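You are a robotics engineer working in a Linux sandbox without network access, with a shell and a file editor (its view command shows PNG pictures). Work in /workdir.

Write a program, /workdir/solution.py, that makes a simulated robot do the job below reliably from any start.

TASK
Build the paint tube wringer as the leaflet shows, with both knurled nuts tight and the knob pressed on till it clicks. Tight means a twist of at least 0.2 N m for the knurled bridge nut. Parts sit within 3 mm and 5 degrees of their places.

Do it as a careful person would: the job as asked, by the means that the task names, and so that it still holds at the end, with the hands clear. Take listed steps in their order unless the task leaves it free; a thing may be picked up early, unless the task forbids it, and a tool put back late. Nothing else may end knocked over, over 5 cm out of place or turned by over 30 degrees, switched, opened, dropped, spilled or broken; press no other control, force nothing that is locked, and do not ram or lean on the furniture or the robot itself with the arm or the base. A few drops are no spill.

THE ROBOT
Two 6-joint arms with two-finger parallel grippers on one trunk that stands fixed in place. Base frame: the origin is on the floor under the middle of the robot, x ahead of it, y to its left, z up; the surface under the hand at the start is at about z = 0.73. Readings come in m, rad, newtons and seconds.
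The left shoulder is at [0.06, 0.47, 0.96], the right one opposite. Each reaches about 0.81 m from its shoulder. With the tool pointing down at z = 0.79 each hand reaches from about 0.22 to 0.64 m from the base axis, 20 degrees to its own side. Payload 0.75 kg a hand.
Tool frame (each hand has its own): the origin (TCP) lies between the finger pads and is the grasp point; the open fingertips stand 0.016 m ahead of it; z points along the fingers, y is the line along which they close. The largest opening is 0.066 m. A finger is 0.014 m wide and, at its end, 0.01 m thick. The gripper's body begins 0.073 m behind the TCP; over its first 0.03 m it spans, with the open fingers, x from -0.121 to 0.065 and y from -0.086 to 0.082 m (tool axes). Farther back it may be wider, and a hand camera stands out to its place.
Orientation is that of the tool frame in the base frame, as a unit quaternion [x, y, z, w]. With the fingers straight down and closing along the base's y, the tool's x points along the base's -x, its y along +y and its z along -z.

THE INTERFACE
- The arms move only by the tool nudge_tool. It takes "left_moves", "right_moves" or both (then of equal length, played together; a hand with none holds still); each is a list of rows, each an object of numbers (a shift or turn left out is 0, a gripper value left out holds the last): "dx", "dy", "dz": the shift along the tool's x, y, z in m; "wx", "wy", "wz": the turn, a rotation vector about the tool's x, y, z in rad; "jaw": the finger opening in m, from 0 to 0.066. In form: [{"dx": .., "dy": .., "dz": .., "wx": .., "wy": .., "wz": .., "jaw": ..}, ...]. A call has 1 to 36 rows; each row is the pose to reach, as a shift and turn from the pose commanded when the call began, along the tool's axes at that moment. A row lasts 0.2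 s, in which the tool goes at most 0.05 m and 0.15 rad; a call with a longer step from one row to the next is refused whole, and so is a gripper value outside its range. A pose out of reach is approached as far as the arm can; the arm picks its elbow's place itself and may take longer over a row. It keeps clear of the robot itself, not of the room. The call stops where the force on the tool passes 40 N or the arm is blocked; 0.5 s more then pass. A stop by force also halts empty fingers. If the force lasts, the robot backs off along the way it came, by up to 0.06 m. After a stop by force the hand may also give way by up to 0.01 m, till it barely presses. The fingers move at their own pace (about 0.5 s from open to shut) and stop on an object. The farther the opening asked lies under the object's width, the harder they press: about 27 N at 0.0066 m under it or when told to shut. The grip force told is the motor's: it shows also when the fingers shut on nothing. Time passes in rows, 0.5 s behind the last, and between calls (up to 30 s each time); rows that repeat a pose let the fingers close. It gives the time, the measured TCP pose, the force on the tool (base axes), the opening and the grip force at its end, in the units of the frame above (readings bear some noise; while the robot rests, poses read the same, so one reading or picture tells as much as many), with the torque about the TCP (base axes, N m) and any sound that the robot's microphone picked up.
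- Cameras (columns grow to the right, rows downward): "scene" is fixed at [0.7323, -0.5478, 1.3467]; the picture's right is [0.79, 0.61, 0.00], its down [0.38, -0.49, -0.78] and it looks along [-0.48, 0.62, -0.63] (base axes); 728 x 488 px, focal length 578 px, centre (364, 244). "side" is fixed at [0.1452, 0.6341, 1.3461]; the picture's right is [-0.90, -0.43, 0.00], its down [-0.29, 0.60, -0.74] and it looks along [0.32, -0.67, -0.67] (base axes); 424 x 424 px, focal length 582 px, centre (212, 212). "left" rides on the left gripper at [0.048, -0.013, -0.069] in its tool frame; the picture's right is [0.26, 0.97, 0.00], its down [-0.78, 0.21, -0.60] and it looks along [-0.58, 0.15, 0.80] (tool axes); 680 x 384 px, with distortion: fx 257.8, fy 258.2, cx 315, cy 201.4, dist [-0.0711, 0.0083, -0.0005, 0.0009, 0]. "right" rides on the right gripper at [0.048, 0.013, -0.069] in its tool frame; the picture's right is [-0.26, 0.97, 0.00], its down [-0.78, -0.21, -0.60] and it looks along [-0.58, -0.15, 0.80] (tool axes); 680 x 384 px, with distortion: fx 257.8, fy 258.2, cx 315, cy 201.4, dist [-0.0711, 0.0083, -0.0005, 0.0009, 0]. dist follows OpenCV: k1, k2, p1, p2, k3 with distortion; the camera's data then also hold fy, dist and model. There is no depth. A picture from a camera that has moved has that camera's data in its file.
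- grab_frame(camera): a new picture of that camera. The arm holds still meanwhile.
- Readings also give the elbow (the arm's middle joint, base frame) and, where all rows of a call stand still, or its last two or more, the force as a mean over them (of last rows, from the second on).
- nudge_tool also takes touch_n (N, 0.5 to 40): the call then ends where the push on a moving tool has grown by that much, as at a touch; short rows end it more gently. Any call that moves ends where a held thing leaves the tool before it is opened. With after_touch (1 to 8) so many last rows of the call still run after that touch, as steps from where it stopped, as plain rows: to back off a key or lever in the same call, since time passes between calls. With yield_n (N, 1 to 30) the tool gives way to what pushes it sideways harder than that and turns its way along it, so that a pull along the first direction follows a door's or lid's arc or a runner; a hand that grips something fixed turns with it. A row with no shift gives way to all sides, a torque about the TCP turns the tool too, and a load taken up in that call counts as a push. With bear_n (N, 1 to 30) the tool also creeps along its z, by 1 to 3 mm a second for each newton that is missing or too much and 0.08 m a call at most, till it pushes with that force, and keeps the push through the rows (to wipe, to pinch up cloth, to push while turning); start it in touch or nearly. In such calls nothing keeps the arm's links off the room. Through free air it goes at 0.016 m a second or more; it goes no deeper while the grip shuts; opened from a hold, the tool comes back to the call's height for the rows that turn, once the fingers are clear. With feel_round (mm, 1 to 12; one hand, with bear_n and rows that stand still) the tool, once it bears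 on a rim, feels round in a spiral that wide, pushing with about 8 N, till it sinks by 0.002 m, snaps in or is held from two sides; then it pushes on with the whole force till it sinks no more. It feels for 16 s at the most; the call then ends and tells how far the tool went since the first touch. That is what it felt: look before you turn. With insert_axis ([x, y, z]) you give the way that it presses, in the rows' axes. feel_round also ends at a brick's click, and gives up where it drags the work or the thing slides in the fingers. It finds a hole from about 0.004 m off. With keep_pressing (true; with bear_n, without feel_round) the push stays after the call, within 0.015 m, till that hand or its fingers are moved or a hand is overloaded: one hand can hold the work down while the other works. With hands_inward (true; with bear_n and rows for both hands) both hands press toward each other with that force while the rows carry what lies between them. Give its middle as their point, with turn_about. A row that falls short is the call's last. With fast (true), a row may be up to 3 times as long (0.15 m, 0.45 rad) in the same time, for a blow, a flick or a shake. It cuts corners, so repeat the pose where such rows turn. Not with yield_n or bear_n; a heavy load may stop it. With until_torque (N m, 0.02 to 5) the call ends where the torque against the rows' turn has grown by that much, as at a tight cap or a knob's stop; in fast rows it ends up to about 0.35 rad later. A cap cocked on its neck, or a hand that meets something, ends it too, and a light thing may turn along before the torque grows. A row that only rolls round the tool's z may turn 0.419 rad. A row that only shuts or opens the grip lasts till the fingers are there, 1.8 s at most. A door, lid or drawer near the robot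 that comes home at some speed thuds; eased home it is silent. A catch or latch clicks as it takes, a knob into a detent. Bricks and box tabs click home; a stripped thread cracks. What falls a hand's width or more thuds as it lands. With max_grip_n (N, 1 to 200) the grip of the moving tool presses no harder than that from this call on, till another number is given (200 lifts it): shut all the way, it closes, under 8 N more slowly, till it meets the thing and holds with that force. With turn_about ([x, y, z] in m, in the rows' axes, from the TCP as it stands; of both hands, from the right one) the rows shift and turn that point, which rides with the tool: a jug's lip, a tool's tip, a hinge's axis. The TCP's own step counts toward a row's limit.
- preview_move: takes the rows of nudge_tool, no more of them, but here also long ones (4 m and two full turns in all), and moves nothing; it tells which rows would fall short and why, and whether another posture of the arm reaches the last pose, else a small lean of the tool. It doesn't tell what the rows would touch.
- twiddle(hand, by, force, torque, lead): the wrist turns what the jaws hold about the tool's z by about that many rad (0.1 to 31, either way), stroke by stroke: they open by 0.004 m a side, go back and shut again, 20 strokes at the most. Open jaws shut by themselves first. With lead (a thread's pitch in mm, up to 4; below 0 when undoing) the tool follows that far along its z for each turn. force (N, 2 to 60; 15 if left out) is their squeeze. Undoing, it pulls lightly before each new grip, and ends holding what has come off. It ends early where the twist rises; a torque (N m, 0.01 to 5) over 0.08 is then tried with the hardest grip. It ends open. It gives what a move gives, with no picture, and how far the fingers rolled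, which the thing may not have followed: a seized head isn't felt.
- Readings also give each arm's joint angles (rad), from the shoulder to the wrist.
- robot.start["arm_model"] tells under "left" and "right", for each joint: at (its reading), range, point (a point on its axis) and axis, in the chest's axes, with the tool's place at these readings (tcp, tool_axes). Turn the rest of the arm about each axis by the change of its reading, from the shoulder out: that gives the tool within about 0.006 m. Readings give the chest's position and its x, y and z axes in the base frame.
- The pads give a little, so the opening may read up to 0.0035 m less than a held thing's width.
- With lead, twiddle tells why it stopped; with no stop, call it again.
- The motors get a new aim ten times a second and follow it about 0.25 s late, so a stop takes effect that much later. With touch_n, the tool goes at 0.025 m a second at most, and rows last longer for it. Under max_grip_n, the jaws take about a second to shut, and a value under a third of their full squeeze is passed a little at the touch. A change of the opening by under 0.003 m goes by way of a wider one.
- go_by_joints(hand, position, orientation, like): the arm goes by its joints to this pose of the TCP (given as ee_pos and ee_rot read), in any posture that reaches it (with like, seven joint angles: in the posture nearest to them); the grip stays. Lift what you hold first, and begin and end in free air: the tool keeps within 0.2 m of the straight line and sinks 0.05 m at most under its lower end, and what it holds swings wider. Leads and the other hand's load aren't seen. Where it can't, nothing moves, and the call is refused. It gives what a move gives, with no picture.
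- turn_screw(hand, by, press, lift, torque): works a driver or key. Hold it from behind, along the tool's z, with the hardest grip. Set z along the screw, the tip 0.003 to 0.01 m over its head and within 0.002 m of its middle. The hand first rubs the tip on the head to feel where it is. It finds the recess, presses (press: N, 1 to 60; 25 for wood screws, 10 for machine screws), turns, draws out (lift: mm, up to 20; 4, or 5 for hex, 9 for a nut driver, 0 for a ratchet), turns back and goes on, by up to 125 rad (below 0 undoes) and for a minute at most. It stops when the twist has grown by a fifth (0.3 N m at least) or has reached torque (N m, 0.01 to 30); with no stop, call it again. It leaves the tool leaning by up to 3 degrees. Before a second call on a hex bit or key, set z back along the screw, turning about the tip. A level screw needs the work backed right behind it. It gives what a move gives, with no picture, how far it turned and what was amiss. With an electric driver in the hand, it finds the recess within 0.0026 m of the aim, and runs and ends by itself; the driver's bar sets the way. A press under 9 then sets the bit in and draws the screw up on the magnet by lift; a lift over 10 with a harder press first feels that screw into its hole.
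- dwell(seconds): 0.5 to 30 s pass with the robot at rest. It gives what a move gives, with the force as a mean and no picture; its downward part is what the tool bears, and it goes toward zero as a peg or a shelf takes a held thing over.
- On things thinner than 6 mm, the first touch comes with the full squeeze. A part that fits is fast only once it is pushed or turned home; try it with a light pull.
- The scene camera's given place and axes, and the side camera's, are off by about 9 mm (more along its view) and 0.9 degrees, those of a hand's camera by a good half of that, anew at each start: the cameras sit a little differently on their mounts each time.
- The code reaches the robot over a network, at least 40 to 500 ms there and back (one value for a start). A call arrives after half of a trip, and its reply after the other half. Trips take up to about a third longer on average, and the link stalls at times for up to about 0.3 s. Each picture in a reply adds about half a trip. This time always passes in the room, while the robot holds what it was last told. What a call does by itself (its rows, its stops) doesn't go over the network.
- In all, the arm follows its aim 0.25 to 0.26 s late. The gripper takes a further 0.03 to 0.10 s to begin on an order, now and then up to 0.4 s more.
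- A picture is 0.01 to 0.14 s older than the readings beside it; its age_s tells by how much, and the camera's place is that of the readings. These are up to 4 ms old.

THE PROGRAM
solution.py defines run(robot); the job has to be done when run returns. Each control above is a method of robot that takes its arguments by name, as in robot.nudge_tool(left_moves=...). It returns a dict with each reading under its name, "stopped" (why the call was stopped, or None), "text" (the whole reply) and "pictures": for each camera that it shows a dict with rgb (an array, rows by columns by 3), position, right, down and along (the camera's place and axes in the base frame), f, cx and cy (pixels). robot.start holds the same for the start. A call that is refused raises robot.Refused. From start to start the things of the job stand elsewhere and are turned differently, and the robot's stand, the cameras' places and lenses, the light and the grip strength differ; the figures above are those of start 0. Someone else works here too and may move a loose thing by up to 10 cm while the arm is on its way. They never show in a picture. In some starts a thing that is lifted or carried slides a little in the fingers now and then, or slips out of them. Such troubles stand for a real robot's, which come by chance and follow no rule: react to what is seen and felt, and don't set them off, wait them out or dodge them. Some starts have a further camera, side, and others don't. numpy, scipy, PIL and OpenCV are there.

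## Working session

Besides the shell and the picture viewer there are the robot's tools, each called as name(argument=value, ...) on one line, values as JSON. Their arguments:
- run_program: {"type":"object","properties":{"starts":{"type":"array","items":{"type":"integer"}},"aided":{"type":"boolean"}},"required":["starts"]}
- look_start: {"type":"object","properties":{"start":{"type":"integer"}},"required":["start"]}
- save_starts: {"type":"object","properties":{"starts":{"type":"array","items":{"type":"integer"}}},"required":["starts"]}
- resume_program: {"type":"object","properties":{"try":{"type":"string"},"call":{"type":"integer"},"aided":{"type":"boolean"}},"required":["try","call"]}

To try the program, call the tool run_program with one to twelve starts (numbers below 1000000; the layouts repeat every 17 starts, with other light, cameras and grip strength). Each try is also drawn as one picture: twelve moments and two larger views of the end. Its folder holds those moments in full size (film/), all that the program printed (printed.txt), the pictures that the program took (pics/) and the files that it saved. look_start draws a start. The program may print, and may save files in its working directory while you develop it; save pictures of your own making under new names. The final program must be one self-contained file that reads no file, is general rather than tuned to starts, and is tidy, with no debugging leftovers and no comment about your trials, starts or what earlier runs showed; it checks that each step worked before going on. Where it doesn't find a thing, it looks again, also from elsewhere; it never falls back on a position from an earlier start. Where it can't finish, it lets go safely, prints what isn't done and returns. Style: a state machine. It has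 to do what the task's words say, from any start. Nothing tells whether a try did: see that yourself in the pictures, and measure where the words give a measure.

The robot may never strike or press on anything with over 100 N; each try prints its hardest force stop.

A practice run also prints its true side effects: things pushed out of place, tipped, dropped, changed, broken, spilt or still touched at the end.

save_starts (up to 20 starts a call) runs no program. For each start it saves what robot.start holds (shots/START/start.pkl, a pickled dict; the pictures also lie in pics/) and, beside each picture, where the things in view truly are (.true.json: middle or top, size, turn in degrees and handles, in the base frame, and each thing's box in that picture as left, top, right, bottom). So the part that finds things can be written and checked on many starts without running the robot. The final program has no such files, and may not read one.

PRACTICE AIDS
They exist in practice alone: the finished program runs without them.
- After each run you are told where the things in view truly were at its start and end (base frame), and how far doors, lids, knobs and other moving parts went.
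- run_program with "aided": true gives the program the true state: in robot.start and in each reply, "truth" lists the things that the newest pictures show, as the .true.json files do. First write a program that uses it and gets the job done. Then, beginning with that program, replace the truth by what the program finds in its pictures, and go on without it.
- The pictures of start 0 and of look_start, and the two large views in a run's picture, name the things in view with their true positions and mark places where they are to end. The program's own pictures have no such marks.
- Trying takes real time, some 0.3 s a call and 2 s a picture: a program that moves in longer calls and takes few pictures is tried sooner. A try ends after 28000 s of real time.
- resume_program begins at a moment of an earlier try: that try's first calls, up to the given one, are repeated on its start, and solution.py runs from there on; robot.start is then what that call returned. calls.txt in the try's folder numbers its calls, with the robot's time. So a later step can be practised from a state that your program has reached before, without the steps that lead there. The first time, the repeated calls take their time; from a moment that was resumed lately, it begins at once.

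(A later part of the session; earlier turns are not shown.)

```bash
cd /workdir; cat src/40_search* src/50_planning*
```

```text
# ---------------------------------------------------------------------------------------------- finding parts

FLAT = np.array([4 * MM, 4 * MM, 1e-6, 1e-6, 1e-6, 0.05])
LOOSE = np.array([6 * MM, 6 * MM, 5 * MM, 0.25, 0.25, 0.25])
SEARCH_CELL = 0.003
SEARCH_AREA = np.stack(np.meshgrid(np.arange(-0.2, 0.19, SEARCH_CELL), np.arange(-0.43, 0.4, SEARCH_CELL), [0.008], indexing="ij"), -1)[:, :, 0]
LEDGES = np.array([80, 15, 40, 62]) * MM


def floor_at(points):
    return np.where((np.abs(np.asarray(points)[..., :2]) < MAT_HALF).all(-1), 0.0, TABLE)


def in_sight(view, points, others):
    seen = view.shows(points)
    for shape, place in others:
        seen[seen] = ~shape.hides(place, view.place[:3, 3], points[seen])
    return seen


def cover(kind, place, views, others):
    """The share of the part's place that has the part's colour."""
    points = carry(place, kind.inside)
    seen = [view.tinted(kind.tint, points)[in_sight(view, points, others)] for view in views]
    seen = np.concatenate(seen)
    return seen.mean() if len(seen) > 3 else 0.0


def best_views(views, spot, others, count):
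    """The views that show this spot best."""
    points = spot + np.r_[ring(0.015, 0.0, 8), [[0, 0, 0.005]]]
    worth = np.array([in_sight(view, points, others).mean() ** 2 / norm(view.place[:3, 3] - spot) for view in views])
    return [views[i] for i in np.argsort(-worth)[:count] if worth[i] > 0]


def colour_map(tint, views, others, level):
    """Over the table: the share of the views that see this colour there, just above a level."""
    points = SEARCH_AREA.reshape(-1, 3) + level * EZ
    votes, looks = np.zeros((2, len(points)), np.float32)
    for view in views:
        seen = unit(view.place[:3, 3] - points)[:, 2] > 0.4
        seen[seen] = in_sight(view, points[seen], others)
        votes[seen] += view.tinted(tint, points[seen])
        looks += seen
    return ((votes + 0.1) / (looks + 0.3)).reshape(SEARCH_AREA.shape[:2])


def guesses(kind, views, others, count, level):
    """For each patch of the part's colour and about its size, the ways the part might lie there."""
    share, matches = colour_map(kind.tint, views, others, level), []
    half = int(kind.shape.radius / SEARCH_CELL) + 5
    for rot in kind.rests:
        outline = ((kind.shape.bodies[0] - kind.centre) @ rot.T)[:, 1::-1] / SEARCH_CELL + half
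        inside = cv2.fillConvexPoly(np.zeros((2 * half + 1,) * 2, np.float32), cv2.convexHull(outline.round().astype(np.int32)), 1)
        around = grow(inside, 9) - inside
        matches.append(cv2.filter2D(share, -1, inside / inside.sum() - around / around.sum()))
    matches = np.array(matches)
    best = matches.max(0)
    peaks = np.argwhere((best >= cv2.dilate(best, np.ones((11, 11)))) & (best > 0.1))
    for i, j in sorted(peaks, key=lambda peak: -best[tuple(peak)])[:count]:
        near = np.s_[max(i - 3, 0):i + 4, max(j - 3, 0):j + 4]
        spots = [(match[near].max(), SEARCH_AREA[near].reshape(-1, 3)[match[near].argmax()]) for match in matches]
        yield [kind.lying(rot, spot, level or floor_at(spot)) for rot, (match, spot) in zip(kind.rests, spots) if match > 0.65 * best[i, j]]


def rate(kind, guess, views, others, spread, spans):
    """The fitted pose, and from 0 to 1 how well edges and colour agree with it."""
    place, score = fit(kind.shape, guess, views, spread, others, spans)
    corners = carry(place, kind.shape.corners)
    sunk = max(0.0, (floor_at(corners) - corners[:, 2]).max() - 2 * MM)
    return place, score * np.sqrt(cover(kind, place, views, others)) - 30 * sunk


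def identify(kind, starts, views, others):
    """The pose that best explains the pictures, from these first guesses. A plain way of lying is preferred."""
    views = best_views(views, carry(starts[0], kind.centre), others, 7)
    spread = FLAT * 2 if kind is FRAME_KIND else LOOSE

    def top(found):
        return sorted(found, key=lambda item: -item[1])

    tries = top(rate(kind, start, views[:3], others, spread, (12, 8, 5)) for start in starts)
    place, score = top(rate(kind, place, views, others, spread, (8, 5, 3)) for place, _ in tries[:4])[0]
    if kind.twin is not None:
        place, score = top(rate(kind, place @ flip, views, others, spread, (4, 3)) for flip in (np.eye(4), kind.twin))[0]
    spot = carry(place, kind.centre)
    for upright in kind.uprights(place):
        if angle_between(place[:3, :3] @ upright, EZ) < 0.25:
            rest = kind.lying(swing(place[:3, :3] @ upright, EZ) @ place[:3, :3], spot, floor_at(spot))
            rest, rest_score = rate(kind, rest, views, others, FLAT, (4, 3))
            if rest_score > 0.88 * score:
                return kind.squared(rest), max(score, rest_score)
    return kind.squared(place), score


def search(kind, views, others, count, hints):
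    """Up to count poses of parts of this kind with their scores, the surest first.
    It tries the hinted poses, then the table, then the frame's ledges."""
    found, levels = [], [0.0] if kind is FRAME_KIND else [0.0, *LEDGES]
    for starts in chain(hints, *(guesses(kind, views, others, 2 if level else count + 3, level) for level in levels)):
        found = sorted(found + [identify(kind, starts, views, others)], key=lambda item: -item[1])
        LOG("  candidates", *[x for item in found[:3] for x in item])
        found = [(place, score) for k, (place, score) in enumerate(found)
                 if score > 0.25 and all(norm(place[:3, 3] - better[:3, 3]) > 0.015 for better, _ in found[:k])]
        if sum(score > 0.5 for _, score in found) >= count:
            break
    return found[:count]


# ---------------------------------------------------------------------------------------------- room to move

def skin(body, step):
    """Points spread over the surface of a convex body."""
    points = []
    for a, b, c in body[ConvexHull(body).simplices]:
        n = int(max(norm(b - a), norm(c - a), norm(c - b)) / step * 1.5) + 1
        points += [a + (b - a) * i / n + (c - a) * j / n for i in range(n + 1) for j in range(n + 1 - i)]
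    points = np.concatenate([body, points])
    return np.concatenate([body, points[np.unique((points / step).round(), axis=0, return_index=True)[1]]])


PALM = MM * np.concatenate([skin(body, 9) for body in (
    block((-24, 24), (-86, 86), (-100, -73)), block((22, 66), (-32, 32), (-95, -69)), rod((42, -100), (42, -235), sides=12),
    prism([(-24, -80), (-112, -92), (-122, -100), (-122, -122), (-80, -140), (-24, -140)], (-24, 24)))])
ONE_FINGER = np.concatenate([skin(finger(0, 1)[k:k + 2].reshape(-1, 3), 4 * MM) for k in range(len(FINGER) - 1)])
RELEASE = 9 * MM
RELAY_COST, DETOUR_COST = 2.0, 15.0
ROOMY_SPOT = np.array([-0.1, -0.08])
ARC_STEP = 0.135


def fingers(opening):
    one = ONE_FINGER + [0, opening / 2, 0]
    return np.concatenate([one, one * [1, -1, 1]])


class Terrain:
    """The height of everything around the mat, as a map."""

    CELL, CORNER, SIZE = 0.002, np.array([-0.5, -0.6]), (460, 600)
    LEAFLET_FOOT, LEAFLET_SLOPE, LEAFLET_TOP = 0.18, 2.1, 0.27
    MARGINS = ((6 * MM, 16 * MM, 0.0), (4 * MM, 10 * MM, 0.7), (2 * MM, 4 * MM, 3.0))

    def __init__(self, solids):
        self.cells = self.CORNER + self.CELL * np.moveaxis(np.indices(self.SIZE), 0, -1)
        self.floor = floor_at(self.cells).astype(np.float32)
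        leaflet = np.minimum((self.cells[..., 0] - self.LEAFLET_FOOT) * self.LEAFLET_SLOPE, self.LEAFLET_TOP)
        self.things = np.where(leaflet > 0, leaflet, -1).astype(np.float32)
        self.maps = {}
        for shape, place in solids:
            for body, planes in zip(shape.bodies, shape.planes):
                self._add(carry(place, body), planes @ inverse(place))

    def _add(self, corners, planes):
        low, high = self._cell(corners.min(0)), self._cell(corners.max(0)) + 1
        area = np.s_[low[0]:high[0], low[1]:high[1]]
        slope = np.where(np.abs(planes[:, 2]) < 1e-4, 1e-4, planes[:, 2])
        level = -(self.cells[area] @ planes[:, :2].T + planes[:, 3] - 0.5 * MM) / slope
        top, bottom = level[..., slope > 0].min(-1), level[..., slope < 0].max(-1)
        self.things[area] = np.maximum(self.things[area], np.where(top >= bottom, top, -1))

    def _cell(self, points):
        return np.clip(((points[..., :2] - self.CORNER) / self.CELL).round().astype(int), 0, np.array(self.SIZE) - 1)

    def rise(self, points, margin, grazing=False):
        """How far the points must go up to keep the margin; grazing ones may come close to the floor."""
        if (margin, grazing) not in self.maps:
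            disc = cv2.getStructuringElement(cv2.MORPH_ELLIPSE, (2 * round(margin / self.CELL) + 1,) * 2)
            floor = cv2.dilate(self.floor, np.ones((3, 3))) if grazing else cv2.dilate(self.floor, disc) + margin
            self.maps[margin, grazing] = np.maximum(floor, cv2.dilate(self.things, disc) + margin)
        return (self.maps[margin, grazing][tuple(self._cell(points).T)] - points[:, 2]).max()

    def tightness(self, tools, opening):
        """A cost for how closely the hand passes other things at these poses; infinite where it would touch."""
        tips, palm = (np.concatenate([carry(tool, points) for tool in tools]) for points in (fingers(opening), PALM))
        for tip_margin, palm_margin, cost in self.MARGINS:
            if self.rise(tips, tip_margin, grazing=True) <= 0 and self.rise(palm, palm_margin) <= 0:
                return cost
        return np.inf


def backed(tool, distance):
    return shifted(tool, -distance * tool[:3, 2])


def raised(place, height):
    return shifted(place, height * EZ)


def strain(arm, tool):
    """A cost that grows as the arm nears its full stretch, where it is least exact."""
    return (max(0.0, arm.stretch(tool) - 0.555) / 0.025) ** 2


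def awkwardness(arm, tool):
    """Strain, jaws that close aslant, and a twisted wrist."""
    return strain(arm, tool) + 6 * tool[2, 1] ** 2 + 0.05 * norm(arm.joints(tool)[[3, 5]])


class Choice:
    """An arm, a grip, and the tool's pose for them."""

    def __init__(self, cost, arm, grip, tool):
        self.cost, self.arm, self.grip, self.tool = cost, arm, grip, tool
        self.arc = None

    @property
    def total(self):
        return self.cost + self.grip.cost


def choose(arm, grip, places, terrain, way_in=None):
    """The best of a part's equivalent poses to hold it in. With way_in, the part comes from that side."""
    best = Choice(np.inf, arm, grip, None)
    tools = [place @ grip.tool for place in places]
    tools = [tool for tool in tools if tool[2, 2] < -0.5 and arm.reaches(tool)]
    for cost, _, tool in sorted((awkwardness(arm, t), i, t) for i, t in enumerate(tools)):
        if cost >= best.cost:
            break
        path = [backed(tool, distance) for distance in (0, 0.008, 0.02, 0.045)]
        opening = grip.opening
        if way_in is not None:
            path += [shifted(tool, way_in * distance) for distance in (0.02, 0.04)]
            opening = grip.width + RELEASE
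        cost += terrain.tightness(path, opening)
        if cost < best.cost and all(arm.reaches(step, REACH + 0.008) for step in path):
            best = Choice(cost, arm, grip, tool)
    return best


def choices(arms, kind, grips, place, terrain, way_in=None):
    """Every arm and grip that can hold a part in this pose."""
    found = (choose(arm, grip, [place @ turned for turned in kind.turns], terrain, way_in) for arm in arms for grip in grips)
    return {(choice.arm, choice.grip): choice for choice in found if choice.cost < np.inf}


def turning_choices(arms, seat, terrain):
    """Every arm and grip that can turn a nut on this seat, each with its longest clockwise arc of angles.
    Where the stud is too far for an upright tool, a leaning one swings round the stud's axis."""
    found = {}
    for arm, grip in ((arm, grip) for arm in arms for grip in NUT_KIND.fine_grips if grip.tool[2, 2] < -0.75):
        arcs, roll = [[]], -np.inf
        for angle in -ARC_STEP * np.arange(4 * np.pi / ARC_STEP):
            tool = seat @ pose(rot_z(angle)) @ grip.tool
            fine = arm.reaches(raised(tool, 0.01)) and abs(arm.joints(tool)[5]) < 2.8 and arm.joints(tool)[4] > 0.45
            if not fine or arm.joints(tool)[5] < roll:
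                arcs.append([])
            if fine and terrain.tightness([raised(tool, 3 * MM)], grip.opening) < np.inf:
                arcs[-1].append(angle)
            else:
                arcs.append([])
            roll = arm.joints(tool)[5] if fine else -np.inf
        arc = np.array(max(arcs, key=len))
        if len(arc) > 6:
            tool = seat @ pose(rot_z(arc[0])) @ grip.tool
            found[arm, grip] = Choice(100 / len(arc) - 2.5 - grip.cost / 2, arm, grip, tool)
            found[arm, grip].arc = arc
    return found


def free_spots(kind, place, terrain):
    """Poses on the bare mat where a part may be put down for a while."""
    for rot in kind.next_rests(place):
        for x in np.arange(-0.14, 0.141, 0.035):
            for y in np.arange(-0.225, 0.226, 0.0375):
                spot = kind.lying(rot, np.array([x, y]))
                outline = carry(spot, kind.shape.points)
                if (np.abs(outline[:, :2]) < MAT_HALF - 0.008).all() and terrain.rise(outline * [1, 1, 0] + 1e-4, 0.012, True) <= 0:
                    yield spot


def cheapest(found, count):
    """Of each arm's choices, the few that cost least."""
    found = sorted(found, key=lambda choice: choice.total)
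    return [choice for k, choice in enumerate(found) if sum(other.arm is choice.arm for other in found[:k]) < count]


def relay(kind, place, firsts, puts, terrain, limit=np.inf):
    """The best way to lay a part down so that it can go on from there: its cost, the pick, and the pose to lay it in."""
    best, lasts = (limit, None, None), cheapest(puts.values(), 6)
    least = min([first.total for first in firsts], default=0.0)
    for spot in free_spots(kind, place, terrain):
        base = RELAY_COST + 3 * (norm(spot[:2, 3] - place[:2, 3]) + norm(spot[:2, 3]))
        ends = [spot @ turned for turned in kind.turns]
        onward = DETOUR_COST + 30 * norm(spot[:2, 3] - ROOMY_SPOT)
        for last in lasts:
            if last.total < min(best[0] - base - least, onward):
                onward = min(onward, last.total + choose(last.arm, last.grip, ends, terrain).cost)
        for first in firsts:
            cost = base + onward + first.total
            if cost < best[0]:
                put = choose(first.arm, first.grip.shut, ends, terrain, EZ)
                if cost + put.cost < best[0]:
                    best = (cost + put.cost, first, put.tool @ inverse(put.grip.tool))
    return best


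def plan(arms, kind, place, puts, terrain):
    """How to bring a part to one of the puts: the pick, and the put unless the part has to be laid down first."""
    picks = choices(arms, kind, kind.fine_grips, place, terrain)
    direct = [(picks[key].cost + put.total, picks[key], put) for key, put in puts.items() if key in picks]
    cost, pick, put = min(direct, key=lambda option: option[0], default=(np.inf, None, None))
    if cost > RELAY_COST + min(put.total for put in puts.values()) + 1:
        picks.update(choices(arms, kind, [grip for grip in kind.grips if grip.rough], place, terrain))
        cost, first, _ = relay(kind, place, cheapest(picks.values(), 10 if place[2, 2] > -0.3 else 60), puts, terrain, cost)
        if first is not None:
            pick, put = first, None
    LOG("plan", cost, pick and pick.arm.side, pick and pick.tool, put and put.tool)
    return pick, put
```

```bash
cd /workdir; cat src/60_bench*
```

```text
# ---------------------------------------------------------------------------------------------- handling

TOUR = ((0, 0.06, 0.30, 0, 0, 0), (0, 0.06, 0.26, -50, 0, 0), (0, 0.06, 0.22, -100, 0, 0), (0, 0.06, 0.22, -40, 20, 0),
        (0, 0.06, 0.22, -10, 0, 25), (0, 0.06, 0.22, 20, -15, 0), (0, 0.06, 0.22, 60, 0, 0), (0, 0.06, 0.22, 100, 0, -10),
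        (0, 0.06, 0.22, 40, 10, -20), (0, 0.06, 0.2, 0, 0, 0))
SWEEP = ((-0.07, 0.2, 0.24, 0), (0.08, 0.2, 0.24, -40), (0, 0.25, 0.24, 60), (0.09, 0.03, 0.24, -150), (0.06, 0, 0.24, 20), (-0.1, 0, 0.24, 90))
UNKNOWN = Shape([block((-200, 180), (-430, 400), (0, 97))], step=500)
CLEARANCE = 16 * MM
HOVER = 0.045
FINGERTIPS = np.array([[0, -0.02, 0.01], [0, 0.02, 0.01]])
AT_REST = np.array([4 * MM, 4 * MM, 0.6 * MM, 0.015, 0.015, 0.06])
CAMERA_DOUBT = np.array([1 * MM, 1 * MM, 1 * MM, 0.008, 0.008, 0.008])
FRAME_TOP, FRAME_SEEN = EZ * CHEEK_TOP * MM, 0.4
IN_FINGERS = np.array([3 * MM, 0.3 * MM, 2.5 * MM, 0.025, 0.1, 0.012])
SLIDES = [np.array([x * MM, 0, z * MM, 0, tip, 0]) for x, z, tip in ((-7, 0, 0), (7, 0, 0), (0, 5, 0), (0, 0, -0.15), (0, 0, 0.15))]


class Part:
    """A thing of the job: where it is, who holds it how, and its seat on the frame.
    It comes to its seat from the side way_in and first meets the frame at the distance entry.
    A fitted part rides with the frame; it is done when its step is."""

    def __init__(self, name, kind, seat=None, way_in=EZ, entry=0.0):
        self.name, self.kind, self.seat, self.way_in, self.entry = name, kind, seat, way_in, entry
        self.place = self.arm = self.held = self.width = None
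        self.match = 1.0
        self.lost, self.fitted, self.done = True, False, False


class Bench:
    """The two arms and all that is known about the things before them."""

    def __init__(self, robot, parts):
        mat = find_mat([View(picture) for picture in robot.start["pictures"].values()])
        self.arms = self.left, self.right = Arm(robot, "left", mat), Arm(robot, "right", mat)
        self.frame = Part("frame", FRAME_KIND)
        self.parts = parts
        self.things = [self.frame, *parts]
        self.parked = set()

    def solids(self, *without):
        known = [part for part in self.things if not (part.lost or part.fitted and self.frame.lost or part.arm or part in without)]
        return [(ROBOT_SLAB, self.slab), (FIXTURES, np.eye(4))] + [(part.kind.shape, part.place) for part in known]

    @property
    def slab(self):
        base = self.left.model.base
        return pose(rot_z(yaw_of(base)), [*base[:2, 3], -MAT_HEIGHT])

    def terrain(self, *without):
        return Terrain(self.solids(*without) + [(UNKNOWN, np.eye(4))] * any(part.lost for part in self.things))

    def load_of(self, arm):
        return next((part for part in self.parts if part.arm is arm), None)

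    def put(self, part, place):
        for rider in self.parts if part is self.frame else ():
            if rider.fitted:
                rider.place = place @ inverse(part.place) @ rider.place
        part.place, part.lost = place, False

    def misfit(self, part):
        """How far the part is from its seat: along its way in, aside, and in tilt."""
        place = inverse(self.frame.place) @ part.place
        offset, tilt = (place - part.seat)[:3, 3], angle_between(place[:3, 2], part.seat[:3, 2])
        tilt = min(tilt, np.pi - tilt) if part.kind is BRASS_KIND else tilt
        return offset @ part.way_in, norm(sideways(offset, part.way_in)), tilt

    def way_out(self, part):
        """The shift that takes the part clear of what it rests on or is threaded on."""
        along, aside, _ = self.misfit(part)
        if aside < 10 * MM and -5 * MM < along < part.entry:
            return self.frame.place[:3, :3] @ part.way_in * (part.entry - along + 12 * MM)
        return EZ * 25 * MM

    # ------------------------------------------------------------------ going about

    def outline(self, arm):
        load = self.load_of(arm)
        points = [PALM, fingers(arm.opening)]
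        return np.concatenate(points + [carry(load.held, load.kind.shape.points)] if load else points)

    def travel(self, arm, goal):
        """Takes the hand to a pose, as high over everything as it must and no higher."""
        terrain, points, stops = self.terrain(), self.outline(arm), [arm.tool, goal]
        way, smooth = arm.way_through(stops)
        if not smooth:
            stops[1:1] = [arm.pulled_in(pose(swing(end[:3, 2], -EZ) @ end[:3, :3], end[:3, 3])) for end in stops]
            way, _ = arm.way_through(stops)
        height = max(tool[2, 3] + terrain.rise(carry(tool, points), CLEARANCE) for tool in way)
        corners = [arm.pulled_in(raised(stop, max(0.0, height - stop[2, 3]))) for k, stop in enumerate(stops)
                   if height > stop[2, 3] + MM or 0 < k < len(stops) - 1]
        self.parked.discard(arm)
        arm.move(*corners, goal, speed=0.022 if self.load_of(arm) else 0.032, wait=2)

    def park(self, arm):
        if arm not in self.parked:
            self.travel(arm, arm.model.base @ pose(DOWN, [0.33, 0.45 * arm.outward, 1.0]))
            self.parked.add(arm)

    def other(self, arm):
        return self.right if arm is self.left else self.left

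    def withdraw(self, arm):
        """Backs the hand out of whatever went wrong into free air, and brings its command in order."""
        load, tool = self.load_of(arm), arm.tool
        if load is not None:
            load.place = tool @ load.held
            if not self.holds(load):
                load.arm, load.lost, load = None, True, None
        arm.relax()
        if load is None:
            arm.set_jaws(min(OPEN, arm.opening + RELEASE))
        out = arm.pulled_in(backed(tool, 0.03) if load is None else shifted(tool, self.way_out(load)))
        clear = arm.pulled_in(raised(out, max(0.0, self.terrain().rise(carry(out, self.outline(arm)), CLEARANCE))))
        arm.move(out, clear, speed=0.008, free=False)
        arm.reset_command()

    def vantage(self, arm, target, distance, yaw, lean=(0, 0), slide=0.0):
        """A pose from which the camera sees the target: leaning, or sliding toward the shoulder, till it is in reach."""
        out = unit((target - arm.root) * [1, 1, 0])
        heading = rot_z(np.arctan2(out[1], out[0]))
        terrain, points = self.terrain(), self.outline(arm)
        for k in range(14):
            tilt = np.radians([lean[0] * arm.outward, lean[1] - (0 if slide else 3.5 * k), 0])
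            rot = turn(heading @ tilt) @ heading @ rot_z(np.radians(yaw) * arm.outward) @ DOWN
            camera = pose(rot) @ arm.model.mount
            tool = pose(rot, target - out * slide * k - distance * camera[:3, :3] @ unit([0, -0.3, 1]) - camera[:3, 3])
            tool = raised(tool, max(0.0, terrain.rise(carry(tool, points), CLEARANCE) + 0.01))
            if arm.reaches(tool, 0.578):
                return tool
        return None

    def views_from(self, arm, stations, learn=False):
        views = []
        self.park(self.other(arm))
        for station in stations:
            tool = self.vantage(arm, *station)
            if tool is not None:
                self.travel(arm, tool)
                views.append(arm.look(learn))
        return views

    # ------------------------------------------------------------------ looking

    def calibrate(self, arm):
        """Shows the mat to the hand's camera from many postures, and gives the pictures."""
        stations = [(np.array([x, y * arm.outward, 0]), distance, yaw, lean, 0.02) for x, y, distance, yaw, *lean in TOUR]
        views = self.views_from(arm, stations, learn=True) + self.sweep(arm, learn=True)
        if len(arm.model.sightings) < 8:
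            raise Trouble(f"the {arm.side} camera cannot make out the mat's grid")
        return [view for view in views if view.located]

    def sweep(self, arm, learn=False, twist=0):
        stations = [(np.array([x, y * arm.outward, 0]), distance, yaw + twist) for x, y, distance, yaw in SWEEP]
        return self.views_from(arm, stations, learn)

    def hints(self, part):
        """Where to look first for a part seen before: where that was, and on the way into its seat."""
        hints = [] if part.place is None else [[part.place]]
        if hints and part is not self.frame and norm((part.place - self.frame.place @ part.seat)[:3, 3]) < 0.08:
            hints.append([self.frame.place @ shifted(part.seat, part.way_in * part.entry * share) for share in (0, 0.5, 1)])
        return hints

    def recognise(self, views):
        """Searches the pictures for the things that are lost. True if none is left."""
        for part in self.things:
            if part.lost and (part is self.frame or not self.frame.lost):
                alike = [other for other in self.things if other.lost and other.kind is part.kind]
                hints = [hint for other in alike for hint in self.hints(other)]
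                for other, (place, score) in zip(alike, search(part.kind, views, self.solids(), len(alike), hints)):
                    self.put(other, place)
                    LOG("found", other.name, place, score)
        return not any(part.lost for part in self.things)

    def find_lost(self, views=()):
        """Searches these pictures, then looks all over the table, again and again from other sides."""
        views, twists = list(views), [0, 45, -45]
        while not (views and self.recognise(views[-32:])):
            if not twists:
                raise Trouble("cannot find the " + " and the ".join(part.name for part in self.things if part.lost))
            twist = twists.pop(0)
            views += [view for arm in sorted(self.arms, key=lambda arm: arm in self.parked) for view in self.sweep(arm, twist=twist)]

    def relocate(self, part, arm):
        """Finds a thing that is no longer where it was: first close by, then all over the table."""
        part.lost = True
        self.find_lost(self.views_from(arm, [(part.place[:3, 3] * [1, 1, 0], 0.25, yaw) for yaw in (-70, 0, 70)]))

    def measure(self, part, view, spread=AT_REST):
        """Corrects a lying part's pose from a close picture. Gives the match, or zero if it is not there."""
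        place, score = rate(part.kind, part.place, [view], self.solids(part), spread, (10, 6, 3))
        LOG("measure", part.name, gap(place, part.place), score)
        if score < 0.25:
            return 0.0
        part.place = place
        return score

    def measure_frame(self, view, arm):
        """Corrects where the frame stands; where no grid was seen, also the height and lean of the camera."""
        frame, load = self.frame.place, self.load_of(arm)
        others = self.solids(self.frame) + ([(load.kind.shape, view.tool @ load.held)] if load else [])
        spread = np.diag(FLAT ** 2) + spread_about(view.place, CAMERA_DOUBT / (6 if view.located else 1), frame[:3, 3])
        place, score = max((fit(FRAME, frame, [view], spread, others, spans) for spans in ((5, 3), (14, 9, 5, 3))), key=lambda found: found[1])
        LOG("frame", gap(place, frame), score)
        if score < FRAME_SEEN:
            self.frame.lost = True
            raise Trouble("the frame is not where it was")
        self.put(self.frame, pose(rot_z(yaw_of(place)), carry(place, FRAME_TOP) * [1, 1, 0]))
        fix = self.frame.place @ inverse(place)
        arm.touch_up, view.place, view.tool = fix @ arm.touch_up, fix @ view.place, fix @ view.tool

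    @staticmethod
    def holds(part):
        return part.width - 4.5 * MM < part.arm.opening < part.width + 3.5 * MM

    def measure_load(self, part, view):
        """Corrects how the part sits between the fingers; where it matches worse than before, it may have slid far."""
        if not self.holds(part):
            raise Trouble(f"the {part.name} left the fingers")

        def fitted(slide):
            guess = view.tool @ stepped(part.held, slide)
            return fit(part.kind.shape, guess, [view], spread_about(view.tool, IN_FINGERS, guess[:3, 3]), (), (12, 6, 3))

        place, score = fitted(np.zeros(6))
        if score < 0.8 * part.match:
            place, score = max([(place, 1.1 * score), *map(fitted, SLIDES)], key=lambda found: found[1])
        LOG("load", part.name, gap(inverse(view.tool) @ place, part.held), score, part.arm.opening)
        part.held, part.place, part.match = inverse(view.tool) @ place, place, score

    # ------------------------------------------------------------------ taking and leaving

    def pick(self, part, choice):
        """Takes a part up. False if it was not where it had been seen."""
        arm, grip = choice.arm, choice.grip
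        part.place = choice.tool @ inverse(grip.tool)
        self.park(self.other(arm))
        arm.set_jaws(grip.opening)
        self.travel(arm, backed(choice.tool, HOVER))
        if not self.measure(part, arm.look()) or norm((part.place @ grip.tool - choice.tool)[:3, 3]) > 5 * MM:
            self.relocate(part, arm)
            return False
        tool = part.place @ grip.tool
        for distance in (0.02, 0.007, 0.0):
            arm.move(backed(tool, distance), speed=0.008)
        arm.settle(tool, FINGERTIPS, EZ, 1.0 * MM, 1.3 * MM)
        LOG("at grip", part.name, gap(arm.tool, tool), arm.force)
        if norm(gap(arm.tool, tool)[:3]) > 4 * MM:
            raise Trouble(f"the fingers did not get round the {part.name}")
        held = inverse(arm.tool) @ part.place
        arm.set_jaws(0)
        part.arm, part.width, part.match = arm, grip.width, 0.55
        part.held = part.kind.between_jaws(held)
        arm.move(arm.pulled_in(shifted(tool, self.way_out(part))), speed=0.01)
        self.measure_load(part, arm.look())
        return True

    def let_go(self, part):
        arm = part.arm
        part.place = arm.tool @ part.held
        arm.relax()
        arm.set_jaws(min(OPEN, part.width + RELEASE))
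        part.arm = None
        tool = arm.tool
        arm.move(backed(tool, 0.012), backed(tool, HOVER), speed=0.01)

    def lay_down(self, part, puts):
        """Puts the held part on the mat where a hand can best take it on to one of the puts."""
        arm = part.arm
        hold = Choice(0.0, arm, Grip(inverse(part.held), part.width, part.width + RELEASE, 0.0), arm.tool)
        cost, _, spot = relay(part.kind, part.place, [hold], puts, Terrain(self.solids()))
        LOG("lay", part.name, cost, spot)
        if spot is None:
            raise Trouble(f"there is no room to lay the {part.name} down")
        self.travel(arm, arm.pulled_in(raised(spot, 0.025) @ inverse(part.held)))
        self.measure_load(part, arm.look())
        for height in (0.012, 0.004, 0.0):
            arm.move(raised(spot, height) @ inverse(part.held), speed=0.006, free=height > 0)
        LOG("laid", gap(arm.tool @ part.held, spot), arm.force)
        self.let_go(part)
        part.place = shifted(spot, (part.place - spot)[:3, 3] * [1, 1, 0])

    def fetch(self, part, puts):
        """Gets the part into a hand that can fit it, and gives that hand's choice among the puts."""
        if not puts:
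            raise Trouble(f"no hand reaches the place of the {part.name}")
        for _ in range(6):
            pick, put = plan(self.arms, part.kind, part.place, puts, self.terrain(part))
            if pick is None:
                raise Trouble(f"no hand can take the {part.name}")
            if self.pick(part, pick):
                if put is not None:
                    return put
                self.lay_down(part, puts)
        raise Trouble(f"could not get hold of the {part.name}")
```

```bash
cd /workdir; cat src/70_job*; cat dev/go.py dev/harness.py
```

```text
# ---------------------------------------------------------------------------------------------- the job

THREAD_START, LEAD, FEEL_HEIGHT = 6.3 * MM, 1 * MM / (2 * np.pi), 0.9 * MM
APPROACH, CAUGHT, SNAP_TRAVEL = 8 * MM, 3.5 * MM, 2.5 * MM
WIGGLES = np.array([2, 3, 4, 4]) * MM
SEATED = np.array([2 * MM, 2 * MM, 2 * MM, 0.04, 0.04, 0.04])
ON_STUD = np.array([0.3 * MM, 0.3 * MM, 3 * MM, 0.005, 0.005, 1e-4])
NUDGES = np.array([[0, 0], [0, 0], [0.8, 0], [-0.8, 0], [0, 0.8], [0, -0.8]]) * MM
TIGHT, ROLL_FRICTION = 0.2, 0.05
MOST_TROUBLES = 12


def kit():
    """The parts in the leaflet's order."""
    def seat(rot, *place):
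        return pose(rot, np.array(place) * MM)

    nut_level = CHEEK_TOP + BRIDGE_THICK
    return [Part("steel roller", STEEL_KIND, seat(ALONG_SHAFT, SLOT_X, 0, 38), EZ, 47 * MM),
            Part("brass roller", BRASS_KIND, seat(ALONG_SHAFT, SLOT_X, 0, 59.5), EZ, 26 * MM),
            Part("bridge", BRIDGE_KIND, seat(None, STUD_X - 10, 0, CHEEK_TOP), EZ, (STUD_TOP - CHEEK_TOP) * MM),
            Part("left nut", NUT_KIND, seat(None, STUD_X, STUD_Y, nut_level), EZ, (STUD_TOP - nut_level) * MM),
            Part("right nut", NUT_KIND, seat(None, STUD_X, -STUD_Y, nut_level), EZ, (STUD_TOP - nut_level) * MM),
            Part("knob", KNOB_KIND, seat(ALONG_SHAFT, SLOT_X, -53.5, 38), -EY, 14.5 * MM)]


class Job:
    """The assembly as a state machine: each state is a method that gives the next state."""

    def __init__(self, robot):
        self.robot, self.parts = robot, kit()
        self.bench = self.part = self.turner = None
        self.calibrated = False
        self.troubles = 0

    def step(self, state):
        try:
            return state()
        except (Trouble, self.robot.Refused, np.linalg.LinAlgError) as trouble:
            print("Trouble:", trouble)
            LOG("TROUBLE", trouble)
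            self.troubles += 1
            return self.recover if self.bench and self.troubles < MOST_TROUBLES else self.give_up

    # ------------------------------------------------------------------ states

    def look_round(self):
        bench = self.bench = self.bench or Bench(self.robot, self.parts)
        for arm in bench.arms:
            arm.reset_command()
        views = bench.calibrate(bench.right) + bench.calibrate(bench.left)
        self.calibrated = True
        bench.find_lost(views)
        return self.choose_part

    def choose_part(self):
        self.part = next((part for part in self.parts if not part.done), None)
        if self.part is None:
            return self.finish
        return {NUT_KIND: self.start_nut, KNOB_KIND: self.press_on}.get(self.part.kind, self.lower_in)

    def lower_in(self):
        bench, part = self.bench, self.part
        if not self.sits(part):
            puts = choices(bench.arms, part.kind, part.kind.fine_grips, self.at(part.seat), bench.terrain(part), EZ)
            self.thread(part, self.take(part, puts), 0.0)
            self.leave(part)
        part.fitted = part.done = True
        return self.choose_part

    def start_nut(self):
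        bench, nut = self.bench, self.part
        loose = [part for part in self.parts if part.kind is NUT_KIND and not part.fitted]
        for part, place in zip(loose, sorted((part.place for part in loose), key=self.nut_order)):
            part.place = place
        puts = turning_choices(bench.arms, self.at(nut.seat), bench.terrain(nut))
        if puts and self.sits(nut, nut.entry):
            self.turner = min(puts.values(), key=lambda put: put.total)
            self.reach_for(nut, self.turner)
        else:
            self.turner = bench.fetch(nut, puts)
            self.thread(nut, nut.seat @ pose(rot_z(self.turner.arc[0])), THREAD_START)
            nut.arm.relax()
            nut.place = self.at(raised(nut.seat, THREAD_START))
        nut.arm, nut.fitted = None, True
        return self.tighten_nut

    def tighten_nut(self):
        nut, put = self.part, self.turner
        height, unseen, twists = self.bench.misfit(nut)[0], 0.0, []
        LOG("arc", len(put.arc), np.degrees(np.arccos(-put.grip.tool[2, 2])))
        for _ in range(int(14 * 2 * np.pi / np.ptp(put.arc)) + 2):
            turned = self.stroke(nut, put, height, twists)
            height, unseen = max(0.0, height - LEAD * turned), unseen + turned
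            if unseen > 9 or height < FEEL_HEIGHT:
                height, unseen = self.nut_height(nut, height, put.arm), 0.0
            if is_tight(twists) and height < FEEL_HEIGHT:
                nut.arm, nut.width, nut.held = put.arm, put.grip.width, inverse(put.arm.tool) @ self.at(nut.seat)
                self.leave(nut)
                nut.done = True
                return self.choose_part
            self.grip_again(nut, put, height)
        raise Trouble(f"the {nut.name} does not get tight")

    def press_on(self):
        bench, knob = self.bench, self.part
        way_in = self.bench.frame.place[:3, :3] @ knob.way_in
        goal = shifted(self.at(knob.seat), way_in * 3 * MM)
        seat = self.take(knob, choices(bench.arms, KNOB_KIND, KNOB_KIND.fine_grips, goal, bench.terrain(knob), way_in))
        arm = knob.arm
        arm.sounds.clear()
        aim = self.thread(knob, seat, SNAP_TRAVEL)
        while not any("snap" in sound or "click" in sound for sound in arm.sounds):
            aim -= 1.5 * MM
            if aim < -16 * MM:
                raise Trouble("the knob did not click")
            self.push(knob, seat, knob.way_in * aim)
            LOG("press", aim * 1e3, self.offset(knob, seat) * 1e3, arm.force)
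        self.leave(knob)
        if any("pop" in sound for sound in arm.sounds):
            raise Trouble("the knob came loose again")
        knob.done = True
        return self.choose_part

    def recover(self):
        """Frees the hands, and finds the frame and every loose part anew."""
        bench = self.bench
        if not self.calibrated:
            return self.look_round
        for arm in bench.arms:
            if arm not in bench.parked:
                bench.withdraw(arm)
            load = bench.load_of(arm)
            if load is not None:
                if bench.frame.lost:
                    bench.relocate(bench.frame, arm)
                bench.lay_down(load, {})
        for part in bench.things:
            part.fitted, part.lost = part.done, not part.done
        bench.find_lost()
        return self.choose_part

    def give_up(self):
        for arm in self.bench.arms if self.bench else ():
            with suppress(Trouble, self.robot.Refused):
                self.bench.withdraw(arm)
                if self.bench.load_of(arm):
                    self.bench.lay_down(self.bench.load_of(arm), {})
                self.bench.park(arm)
        print("Not done:", ", ".join(part.name for part in self.parts if not part.done) or "clearing the hands")

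    def finish(self):
        for arm in self.bench.arms:
            self.bench.park(arm)
        print("The wringer is built.")

    # ------------------------------------------------------------------ putting parts in

    def at(self, seat):
        return self.bench.frame.place @ seat

    def sits(self, part, play=2.8 * MM):
        along, aside, tilt = self.bench.misfit(part)
        return abs(along) < play and aside < 2.8 * MM and tilt < 0.07

    def take(self, part, puts):
        """Fetches the part, and gives its seat turned as suits the hand."""
        frame = self.bench.frame.place
        put = self.bench.fetch(part, puts)
        return pose((inverse(frame) @ put.tool @ inverse(put.grip.tool))[:3, :3], part.seat[:3, 3])

    def tool_for(self, part, seat, offset):
        return self.at(shifted(seat, offset)) @ inverse(part.held)

    def offset(self, part, seat):
        """Where the held part is from its seat, in the frame's axes."""
        return (inverse(self.bench.frame.place) @ part.arm.tool @ part.held)[:3, 3] - seat[:3, 3]

    def check_both(self, part):
        view = part.arm.look()
        self.bench.measure_load(part, view)
        self.bench.measure_frame(view, part.arm)

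    def push(self, part, seat, offset):
        part.arm.move(self.tool_for(part, seat, offset), speed=0.004, free=False)

    def slide(self, part, seat, end, nudge):
        """Feeds the part toward its seat in steps, keeping it lined up, till it is at the end or stays behind. Gives the aim reached."""
        arm, way_in, entry = part.arm, part.way_in, part.entry
        axis, guides = self.bench.frame.place[:3, :3] @ way_in, carry(part.held, part.kind.guides)
        aim, slack, stuck_at, wiggles = entry + APPROACH, 0.0, np.inf, []
        while True:
            distance = self.offset(part, seat) @ way_in
            LOG("slide", aim * 1e3, self.offset(part, seat) * 1e3, arm.force)
            if distance > entry + MM:
                slack = min(distance - aim, 3.5 * MM)
            behind = distance - aim - slack
            if distance < stuck_at - 1.5 * MM:
                stuck_at, wiggles = distance, list(WIGGLES)
            if distance < end + 0.3 * MM or behind > CAUGHT and (distance < end + 1.5 * MM or not wiggles):
                return aim
            if behind > CAUGHT:
                LOG("  wiggle")
                arm.wiggle(wiggles.pop(0))
                aim -= MM
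            else:
                close = -MM < distance - entry < 4.5 * MM
                if behind < CAUGHT / 2:
                    arm.settle(self.tool_for(part, seat, way_in * distance + nudge), guides, axis, (0.6 if close else 1.1) * MM, tries=1 + 2 * close)
                aim -= 2 * MM if abs(distance - entry) < 6 * MM or behind > CAUGHT / 2 else 3.5 * MM
            self.push(part, seat, way_in * aim + nudge)

    def thread(self, part, seat, end):
        """Lines the held part up before its entry and slides it in till it is this far from its seat.
        Tries anew where it catches. Gives the aim reached."""
        arm, way_in, entry = part.arm, part.way_in, part.entry
        self.bench.travel(arm, arm.pulled_in(self.tool_for(part, seat, way_in * (entry + 0.024))))
        for nudge in NUDGES @ np.array([EX, np.cross(way_in, EX)]):
            arm.move(self.tool_for(part, seat, way_in * (entry + APPROACH + 0.005)), speed=0.006)
            self.check_both(part)
            arm.move(self.tool_for(part, seat, way_in * (entry + APPROACH) + nudge), speed=0.004)
            aim = self.slide(part, seat, end, nudge)
            self.check_both(part)
            along, _, tilt = self.bench.misfit(part)
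            LOG("threaded", self.offset(part, seat) * 1e3, np.degrees(tilt))
            if along - end < min(2.5 * MM, (entry - end) / 2) and tilt < 0.09:
                return aim
        raise Trouble(f"the {part.name} does not go into its place")

    def leave(self, part):
        """Lets go, and sees that the part sits in its place."""
        bench, arm = self.bench, part.arm
        bench.let_go(part)
        part.place, part.fitted = self.at(part.seat), True
        view = arm.look()
        bench.measure_frame(view, arm)
        _, at_seat = rate(part.kind, part.place, [view], bench.solids(part), SEATED / 4, (4, 3))
        score = bench.measure(part, view, SEATED)
        LOG("seated", at_seat, score)
        if not (score and self.sits(part) or at_seat > max(0.3, 0.85 * score)):
            raise Trouble(f"the {part.name} does not sit in its place")
        part.place = self.at(part.seat)

    # ------------------------------------------------------------------ nuts

    def nut_order(self, place):
        """A nut that is on the stud already comes first, else the one farther left."""
        return norm((place - self.at(self.part.seat))[:3, 3]) > 15 * MM, -place[1, 3]

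    def stroke(self, nut, put, height, twists):
        """Turns the held nut clockwise about its stud, near its seat in short steps that add to the twists felt. Gives the angle done."""
        arm, axis = put.arm, self.at(nut.seat)
        start = inverse(axis) @ arm.tool
        angles = put.arc[0] - put.arc
        tools = [axis @ pose(rot_z(-angle), -EZ * min(LEAD * angle, max(height, 0))) @ start for angle in angles]
        done = 0
        while done < len(angles) - 1 and not is_tight(twists) and abs(arm.opening - put.grip.width) < 3 * MM:
            goal = min(max(done + 2, int((height - FEEL_HEIGHT) / LEAD / ARC_STEP)), len(angles) - 1)
            arm.swing_round(tools, done, goal, wait=2)
            done = goal
            if height - LEAD * angles[done] < FEEL_HEIGHT:
                twists.append(-arm.torque @ arm.tool[:3, 2] / -arm.tool[2, 2] - ROLL_FRICTION)
            LOG("stroke", angles[done], (height - LEAD * angles[done]) * 1e3, gap(arm.tool, tools[done]), arm.opening, arm.force, -arm.torque @ arm.tool[:3, 2], arm.torque[2])
        return angles[done]

    def nut_height(self, nut, guess, arm):
        view = arm.look()
        nut.place = self.at(raised(nut.seat, guess))
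        self.bench.measure_frame(view, arm)
        if not self.bench.measure(nut, view, ON_STUD):
            raise Trouble(f"the {nut.name} is not on its stud")
        return self.bench.misfit(nut)[0]

    def reach_for(self, nut, put):
        """Brings the open hand down round a nut that is on its stud."""
        bench, arm, height = self.bench, put.arm, self.bench.misfit(nut)[0]
        bench.park(bench.other(arm))
        arm.set_jaws(put.grip.opening)
        bench.travel(arm, backed(raised(put.tool, height), HOVER))
        height = self.nut_height(nut, height, arm)
        arm.move(backed(self.at(raised(nut.seat, height) @ pose(rot_z(put.arc[0]))) @ put.grip.tool, 0.004), speed=0.008)
        self.grip_again(nut, put, height)

    def grip_again(self, nut, put, height):
        """Opens, swings back to the start of the arc and takes hold of the nut anew."""
        arm, arc = put.arm, put.arc
        arm.relax()
        arm.set_jaws(put.grip.opening)
        level = raised(self.at(nut.seat), max(1.5 * MM, height - MM))
        here = arc[0] - (arc[0] + 0.3 - yaw_of(inverse(level) @ arm.tool @ inverse(put.grip.tool))) % (2 * np.pi) + 0.3
        tools = [level @ pose(rot_z(a)) @ put.grip.tool for a in np.linspace(here, arc[0], int(abs(arc[0] - here) / ARC_STEP) + 2)]
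        arm.swing_round(tools, 0, len(tools) - 1)
        middle = carry(inverse(put.grip.tool), [NUT_KIND.centre])
        if not arm.settle(tools[-1], middle, EZ, 0.9 * MM, 1.8 * MM) and norm(gap(arm.tool, tools[-1])[:3]) > 3.5 * MM:
            raise Trouble(f"the hand cannot get round the {nut.name}")
        arm.set_jaws(0)
        if abs(arm.opening - put.grip.width) > 3 * MM:
            raise Trouble(f"the {nut.name} is not on its stud")
        arm.relax()


def is_tight(twists):
    """Whether the twist has been high twice running, or fairly high for so long that the fingers must have slipped."""
    return any(len(twists) >= count and np.median(twists[-count:]) > level for count, level in ((2, TIGHT + 0.1), (4, TIGHT + 0.05), (7, TIGHT)))


def run(robot):
    job = Job(robot)
    state = job.look_round
    while state:
        state = job.step(state)
import sys; sys.path.insert(0,'/workdir/dev')
import main,harness as H,traceback,numpy as np,time
def drive(robot,job,state,until=None):
    t0=time.time()
    try:
        while state and not (until and until in (state.__name__, job.part and job.part.name)):
            state=job.step(state)
            if state and state.__name__!='choose_part': H.save(robot,job,state.__name__+' '+(job.part.name if job.part else ''))
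    except Exception as e:
        main.LOG(traceback.format_exc()); print('FAILED',state.__name__,robot.n,repr(e))
    print('calls',robot.n,'t',robot.clock,'real',int(time.time()-t0),'cpu',int(time.process_time()))
def resume(robot,run,n,name,until=None):
    robot,job=H.resume(robot,run,n)
    drive(robot,job,getattr(job,name),until)
def whole(robot):
    robot=H.wrap(robot); job=main.Job(robot); drive(robot,job,job.look_round)
"""dev only: logs views, counts calls, pickles state"""
import pickle, sys, os, time, copy, numpy as np
np.set_printoptions(precision=1,suppress=True,linewidth=190)
import main
class Proxy:
    def __init__(s,robot): s._r=robot; s.start=robot.start; s.Refused=robot.Refused; s.n=0; s.truth=robot.start.get('truth'); s.f=open('replies.txt','a'); s.clock=0
    def __getattr__(s,k):
        if k.startswith('__'): raise AttributeError(k)
        def f(**kw):
            r=getattr(s._r,k)(**kw)
            s.n+=1
            if r.get('truth'): s.truth=r['truth']
            s.clock=r.get('clock',s.clock)
            sides=[x for x in('left','right') if x+'_moves' in kw or kw.get('hand')==x] or ['left','right']
            t=[l for l in r['text'].splitlines() if not l.startswith(('chest','left_elbow','right_elbow','truth','left_ee_rot','right_ee_rot')+tuple(x+'_' for x in('left','right') if x not in sides))]
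            print(s.n,k,{a:(b if not a.endswith('moves') else len(b)) for a,b in kw.items()},' | '.join(t),file=s.f,flush=True)
            odd=[l for l in t if not l.startswith(('left_','right_','clock','taken','left joints','right joints'))]
            if odd: main.LOG('!!',*odd)
            return r
        return f
def consts():
    d={}
    for k,v in vars(main).items():
        if isinstance(v,(main.Shape,main.Kind)): d[id(v)]=k
    return d
class P(pickle.Pickler):
    def persistent_id(s,o): return 'robot' if isinstance(o,Proxy) else s.c.get(id(o))
def dump(o,name):
    with open(name,'wb') as f: p=P(f); p.c=consts(); p.dump(o)
def load(name,robot=None):
    class U(pickle.Unpickler):
        def persistent_load(s,i): return robot if i=='robot' else getattr(main,i)
    with open(name,'rb') as f: return U(f).load()
def log_views(main):
    look=main.Arm.look
    def f(self,*a,**k):
        v=look(self,*a,**k); v.side=self.side; v.call=self.robot.n; v.opening=self.opening; v.truth=self.robot.truth; v.mount=self.model.mount
        w=copy.copy(v); w.__dict__.pop('soft',None); w.fingers=None
        os.makedirs('views',exist_ok=True); dump(w,f'views/{v.call:04d}.pkl')
        if not v.located: main.LOG('(unlocated)')
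        return v
    main.Arm.look=f
    send=main.Arm._send
    def h(self,commands,**k):
        r=send(self,commands,**k)
        with open('moves.pkl','ab') as f: pickle.dump(dict(n=self.robot.n,side=self.side,ok=r,cmd=np.array([main.backward(self.shoulder,c) for c in commands]),q=self.q,force=self.force,torque=self.torque,aim=self.aim,ways=self.ways,lag=self.friction.state.copy(),shoulder=self.shoulder,clock=self.robot.clock),f)
        return r
    main.Arm._send=h
    fit=main.fit
    def g(shape,guess,views,*a,**k):
        r=fit(shape,guess,views,*a,**k)
        if len(views)==1 and hasattr(views[0],'call'):
            with open('fits.pkl','ab') as f: pickle.dump((views[0].call,consts().get(id(shape)),guess,r[0],r[1],views[0].place),f)
        return r
    main.fit=g
def fits(run,name='fits'):
    out=[]
    with open(f'/workdir/runs/{run}/{name}.pkl','rb') as f:
        try:
            while 1: out.append(pickle.load(f))
        except EOFError: return out
def views(run):
    import glob
    return [load(f) for f in sorted(glob.glob(f'/workdir/runs/{run}/views/*.pkl'))]
def fmt(x):
    if isinstance(x,np.ndarray):
        if x.shape==(4,4):
            return f'<{x[0,3]*1e3:.1f},{x[1,3]*1e3:.1f},{x[2,3]*1e3:.1f} y{np.degrees(main.yaw_of(x)):.0f} t{np.degrees(np.arccos(min(1,abs(x[2,2])))):.0f}>'
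        if x.shape==(6,): return '['+' '.join(f'{v*1e3:.1f}' for v in x[:3])+'|'+' '.join(f'{v:.1f}' for v in np.degrees(x[3:]))+']'
        return '['+' '.join(f'{v:.3g}' for v in x.ravel())+']'
    if isinstance(x,(float,np.floating)): return f'{x:.3g}'
    return str(x)
def wrap(robot,n=0,echo=False):
    robot=Proxy(robot); robot.n=n; log_views(main); f=open('log.txt','a')
    def LOG(*a):
        line=f'{robot.n} '+' '.join(map(fmt,a)); print(line,file=f,flush=True)
        if echo: print(line)
    main.LOG=LOG
    return robot
def save(robot,o,tag=''): dump(o,f'state_{robot.n}.pkl'); main.LOG('== state',robot.n,tag,f't={robot.clock}')
def resume(robot,run,n,echo=False):
    robot=wrap(robot,n,echo); return robot,load(f'/workdir/runs/{run}/state_{n}.pkl',robot)
def resume_at(robot,run,state,n):
    """job of a nearby state, arm bookkeeping as it was after call n"""
    robot=wrap(robot,n); job=load(f'/workdir/runs/{run}/state_{state}.pkl',robot)
    for a in job.bench.arms:
        m=[m for m in fits(run,'moves') if m['n']<=n and m['side']==a.side][-1]
        a.note(robot.start); a.command=main.forward(a.shoulder,m['cmd'][-1]); a.aim=m['aim']; a.ways=m['ways']; a.friction.state=m['lag']
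    return robot,job
```

```bash
cd /workdir; cat dev/e_tq.py; ls runs | tail -22; grep -n "== state" runs/031_start11/log.txt; ls runs/031_start11 | head -30
```

```text
import sys; sys.path.insert(0,'/workdir/dev')
import main,harness as H,numpy as np,go
from main import *
class X(Job):
  def tighten_nut(job):
    robot,b,nut,put=job.robot,job.bench,job.part,job.turner; arm=put.arm; L=main.LOG
    def ang():
        robot.grab_frame(camera=arm.side); y=job.at(nut.seat)[1,3]
        t=[t for t in robot.truth if 'nut' in t['name'] and t['centre'][2]>0.8]
        t.sort(key=lambda t:t['centre'][1]*(-1 if nut.name[0]=='l' else 1))
        f=[t['yaw'] for t in robot.truth if 'frame' in t['name']]
        return (t[0]['yaw'] if t else None),f
    def rows(a1,step):
        axis=job.at(nut.seat); start=inverse(axis)@arm.tool
        A=np.arange(0,a1+step/2,step); return A,[axis@pose(rot_z(-a))@start for a in A]
    def sweep(a1,step,each,tag):
        A,T=rows(a1,step)
        for k in range(0,len(A)-1,each):
            e=min(k+each,len(A)-1); arm.swing_round(T,k,e,wait=2)
            L('tq',tag,A[e],arm.opening*1e3,arm.torque[2],arm.reply[arm.side+'_gripper_force'],gap(arm.tool,T[e]),ang())
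    def again(put):
        arm.relax(); arm.set_jaws(put.grip.opening); b.measure_frame(arm.look(),arm); job.grip_again(nut,put,0)
    def switch(put):
        arm.relax(); b.withdraw(arm); job.reach_for(nut,put)
    lean=lambda p:np.degrees(np.arccos(-p.grip.tool[2,2]))
    height=b.misfit(nut)[0]
    while height>0.55*MM:
        a=min(np.ptp(put.arc),(height-0.3*MM)/LEAD); A,T=rows(a,0.135); T=[raised(t,-LEAD*x) for t,x in zip(T,A)]
        arm.swing_round(T,0,len(A)-1,wait=2); height=job.nut_height(nut,height-LEAD*A[-1],arm); job.grip_again(nut,put,height)
    puts=[p for p in turning_choices([arm],job.at(nut.seat),b.terrain(nut)).values()]
    up=min(puts,key=lean); far=min([p for p in puts if len(p.arc)>10],key=lambda p:abs(lean(p)-33))
    L('leans',lean(put),lean(up),lean(far),len(far.arc),height*1e3)
    first=up if nut.name[0]=='l' else far
    if first.grip is not put.grip: switch(first)
    a0=ang()[0]
    for k in range(40):
        sweep(0.24,0.12,2,'run'); a1=ang()[0]
        if a0 is not None and a1 is not None and abs((a0-a1+180)%360-180)<11 or arm.torque[2]>0.17: break
        a0=a1
        if k%5==4: again(first)
    A,T=rows(0,1); again(first); sweep(-0.6,-0.12,5,'undo'); again(first)
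    sweep(1.2,0.05,1,'fine%d'%lean(first))
    for k in range(3): again(first); sweep(1.08,0.135,8,'more%d'%lean(first))
    if first is not up:
        switch(up); sweep(0.6,0.05,1,'fine%d'%lean(up))
        for k in range(2): again(up); sweep(1.08,0.135,8,'more%d'%lean(up))
    elif lean(up)<1:
        def raw(tag,rows,**kw):
            r=arm.note(robot.nudge_tool(**{arm.side+'_moves':rows},**kw)); L('raw',tag,r['stopped'],arm.torque[2],ang())
            arm.command=arm.read; arm.aim=arm.q; arm.relax(); b.withdraw(arm); job.reach_for(nut,up)
        again(up)
        for u in (0.2,0.3): raw('until%g'%u,[{'wz':0.1*k} for k in range(1,12)],until_torque=u)
        raw('quick',[{'wz':0.41*k} for k in range(1,4)])
        raw('fast',[{'wz':0.44*k} for k in range(1,4)],fast=True)
        r=arm.note(robot.twiddle(hand=arm.side,by=1.5,force=60,torque=0.3,lead=1)); L('twiddle',ang())
        arm.command=arm.read; arm.aim=arm.q
    arm.relax(); b.withdraw(arm); nut.done=True
    return job.choose_part
def run(robot):
    robot=H.wrap(robot); job=X(robot); go.drive(robot,job,job.look_round)
023_start5
024_start5
025_start5
026_start5
027_start11
027_start5
028_start11
029_start11
030_start11
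031_start11
031_start3
031_start5
032_start3
033_start11
034_start11
035_start13
035_start16
035_start3
035_start4
035_start5
035_start8
036_start3
15:70 == state 70 lower_in steel roller t=171.8
81:126 == state 126 lower_in brass roller t=278.9
131:167 == state 167 lower_in bridge t=333.1
170:203 == state 203 start_nut left nut t=391.6
198:231 == state 231 tighten_nut left nut t=440.5
339:455 == state 455 recover left nut t=805.0
calls.txt
film
film.png
fits.pkl
log.txt
moves.pkl
pics
printed.txt
replies.txt
solution.py
state_126.pkl
state_167.pkl
state_203.pkl
state_231.pkl
state_455.pkl
state_70.pkl
views
```

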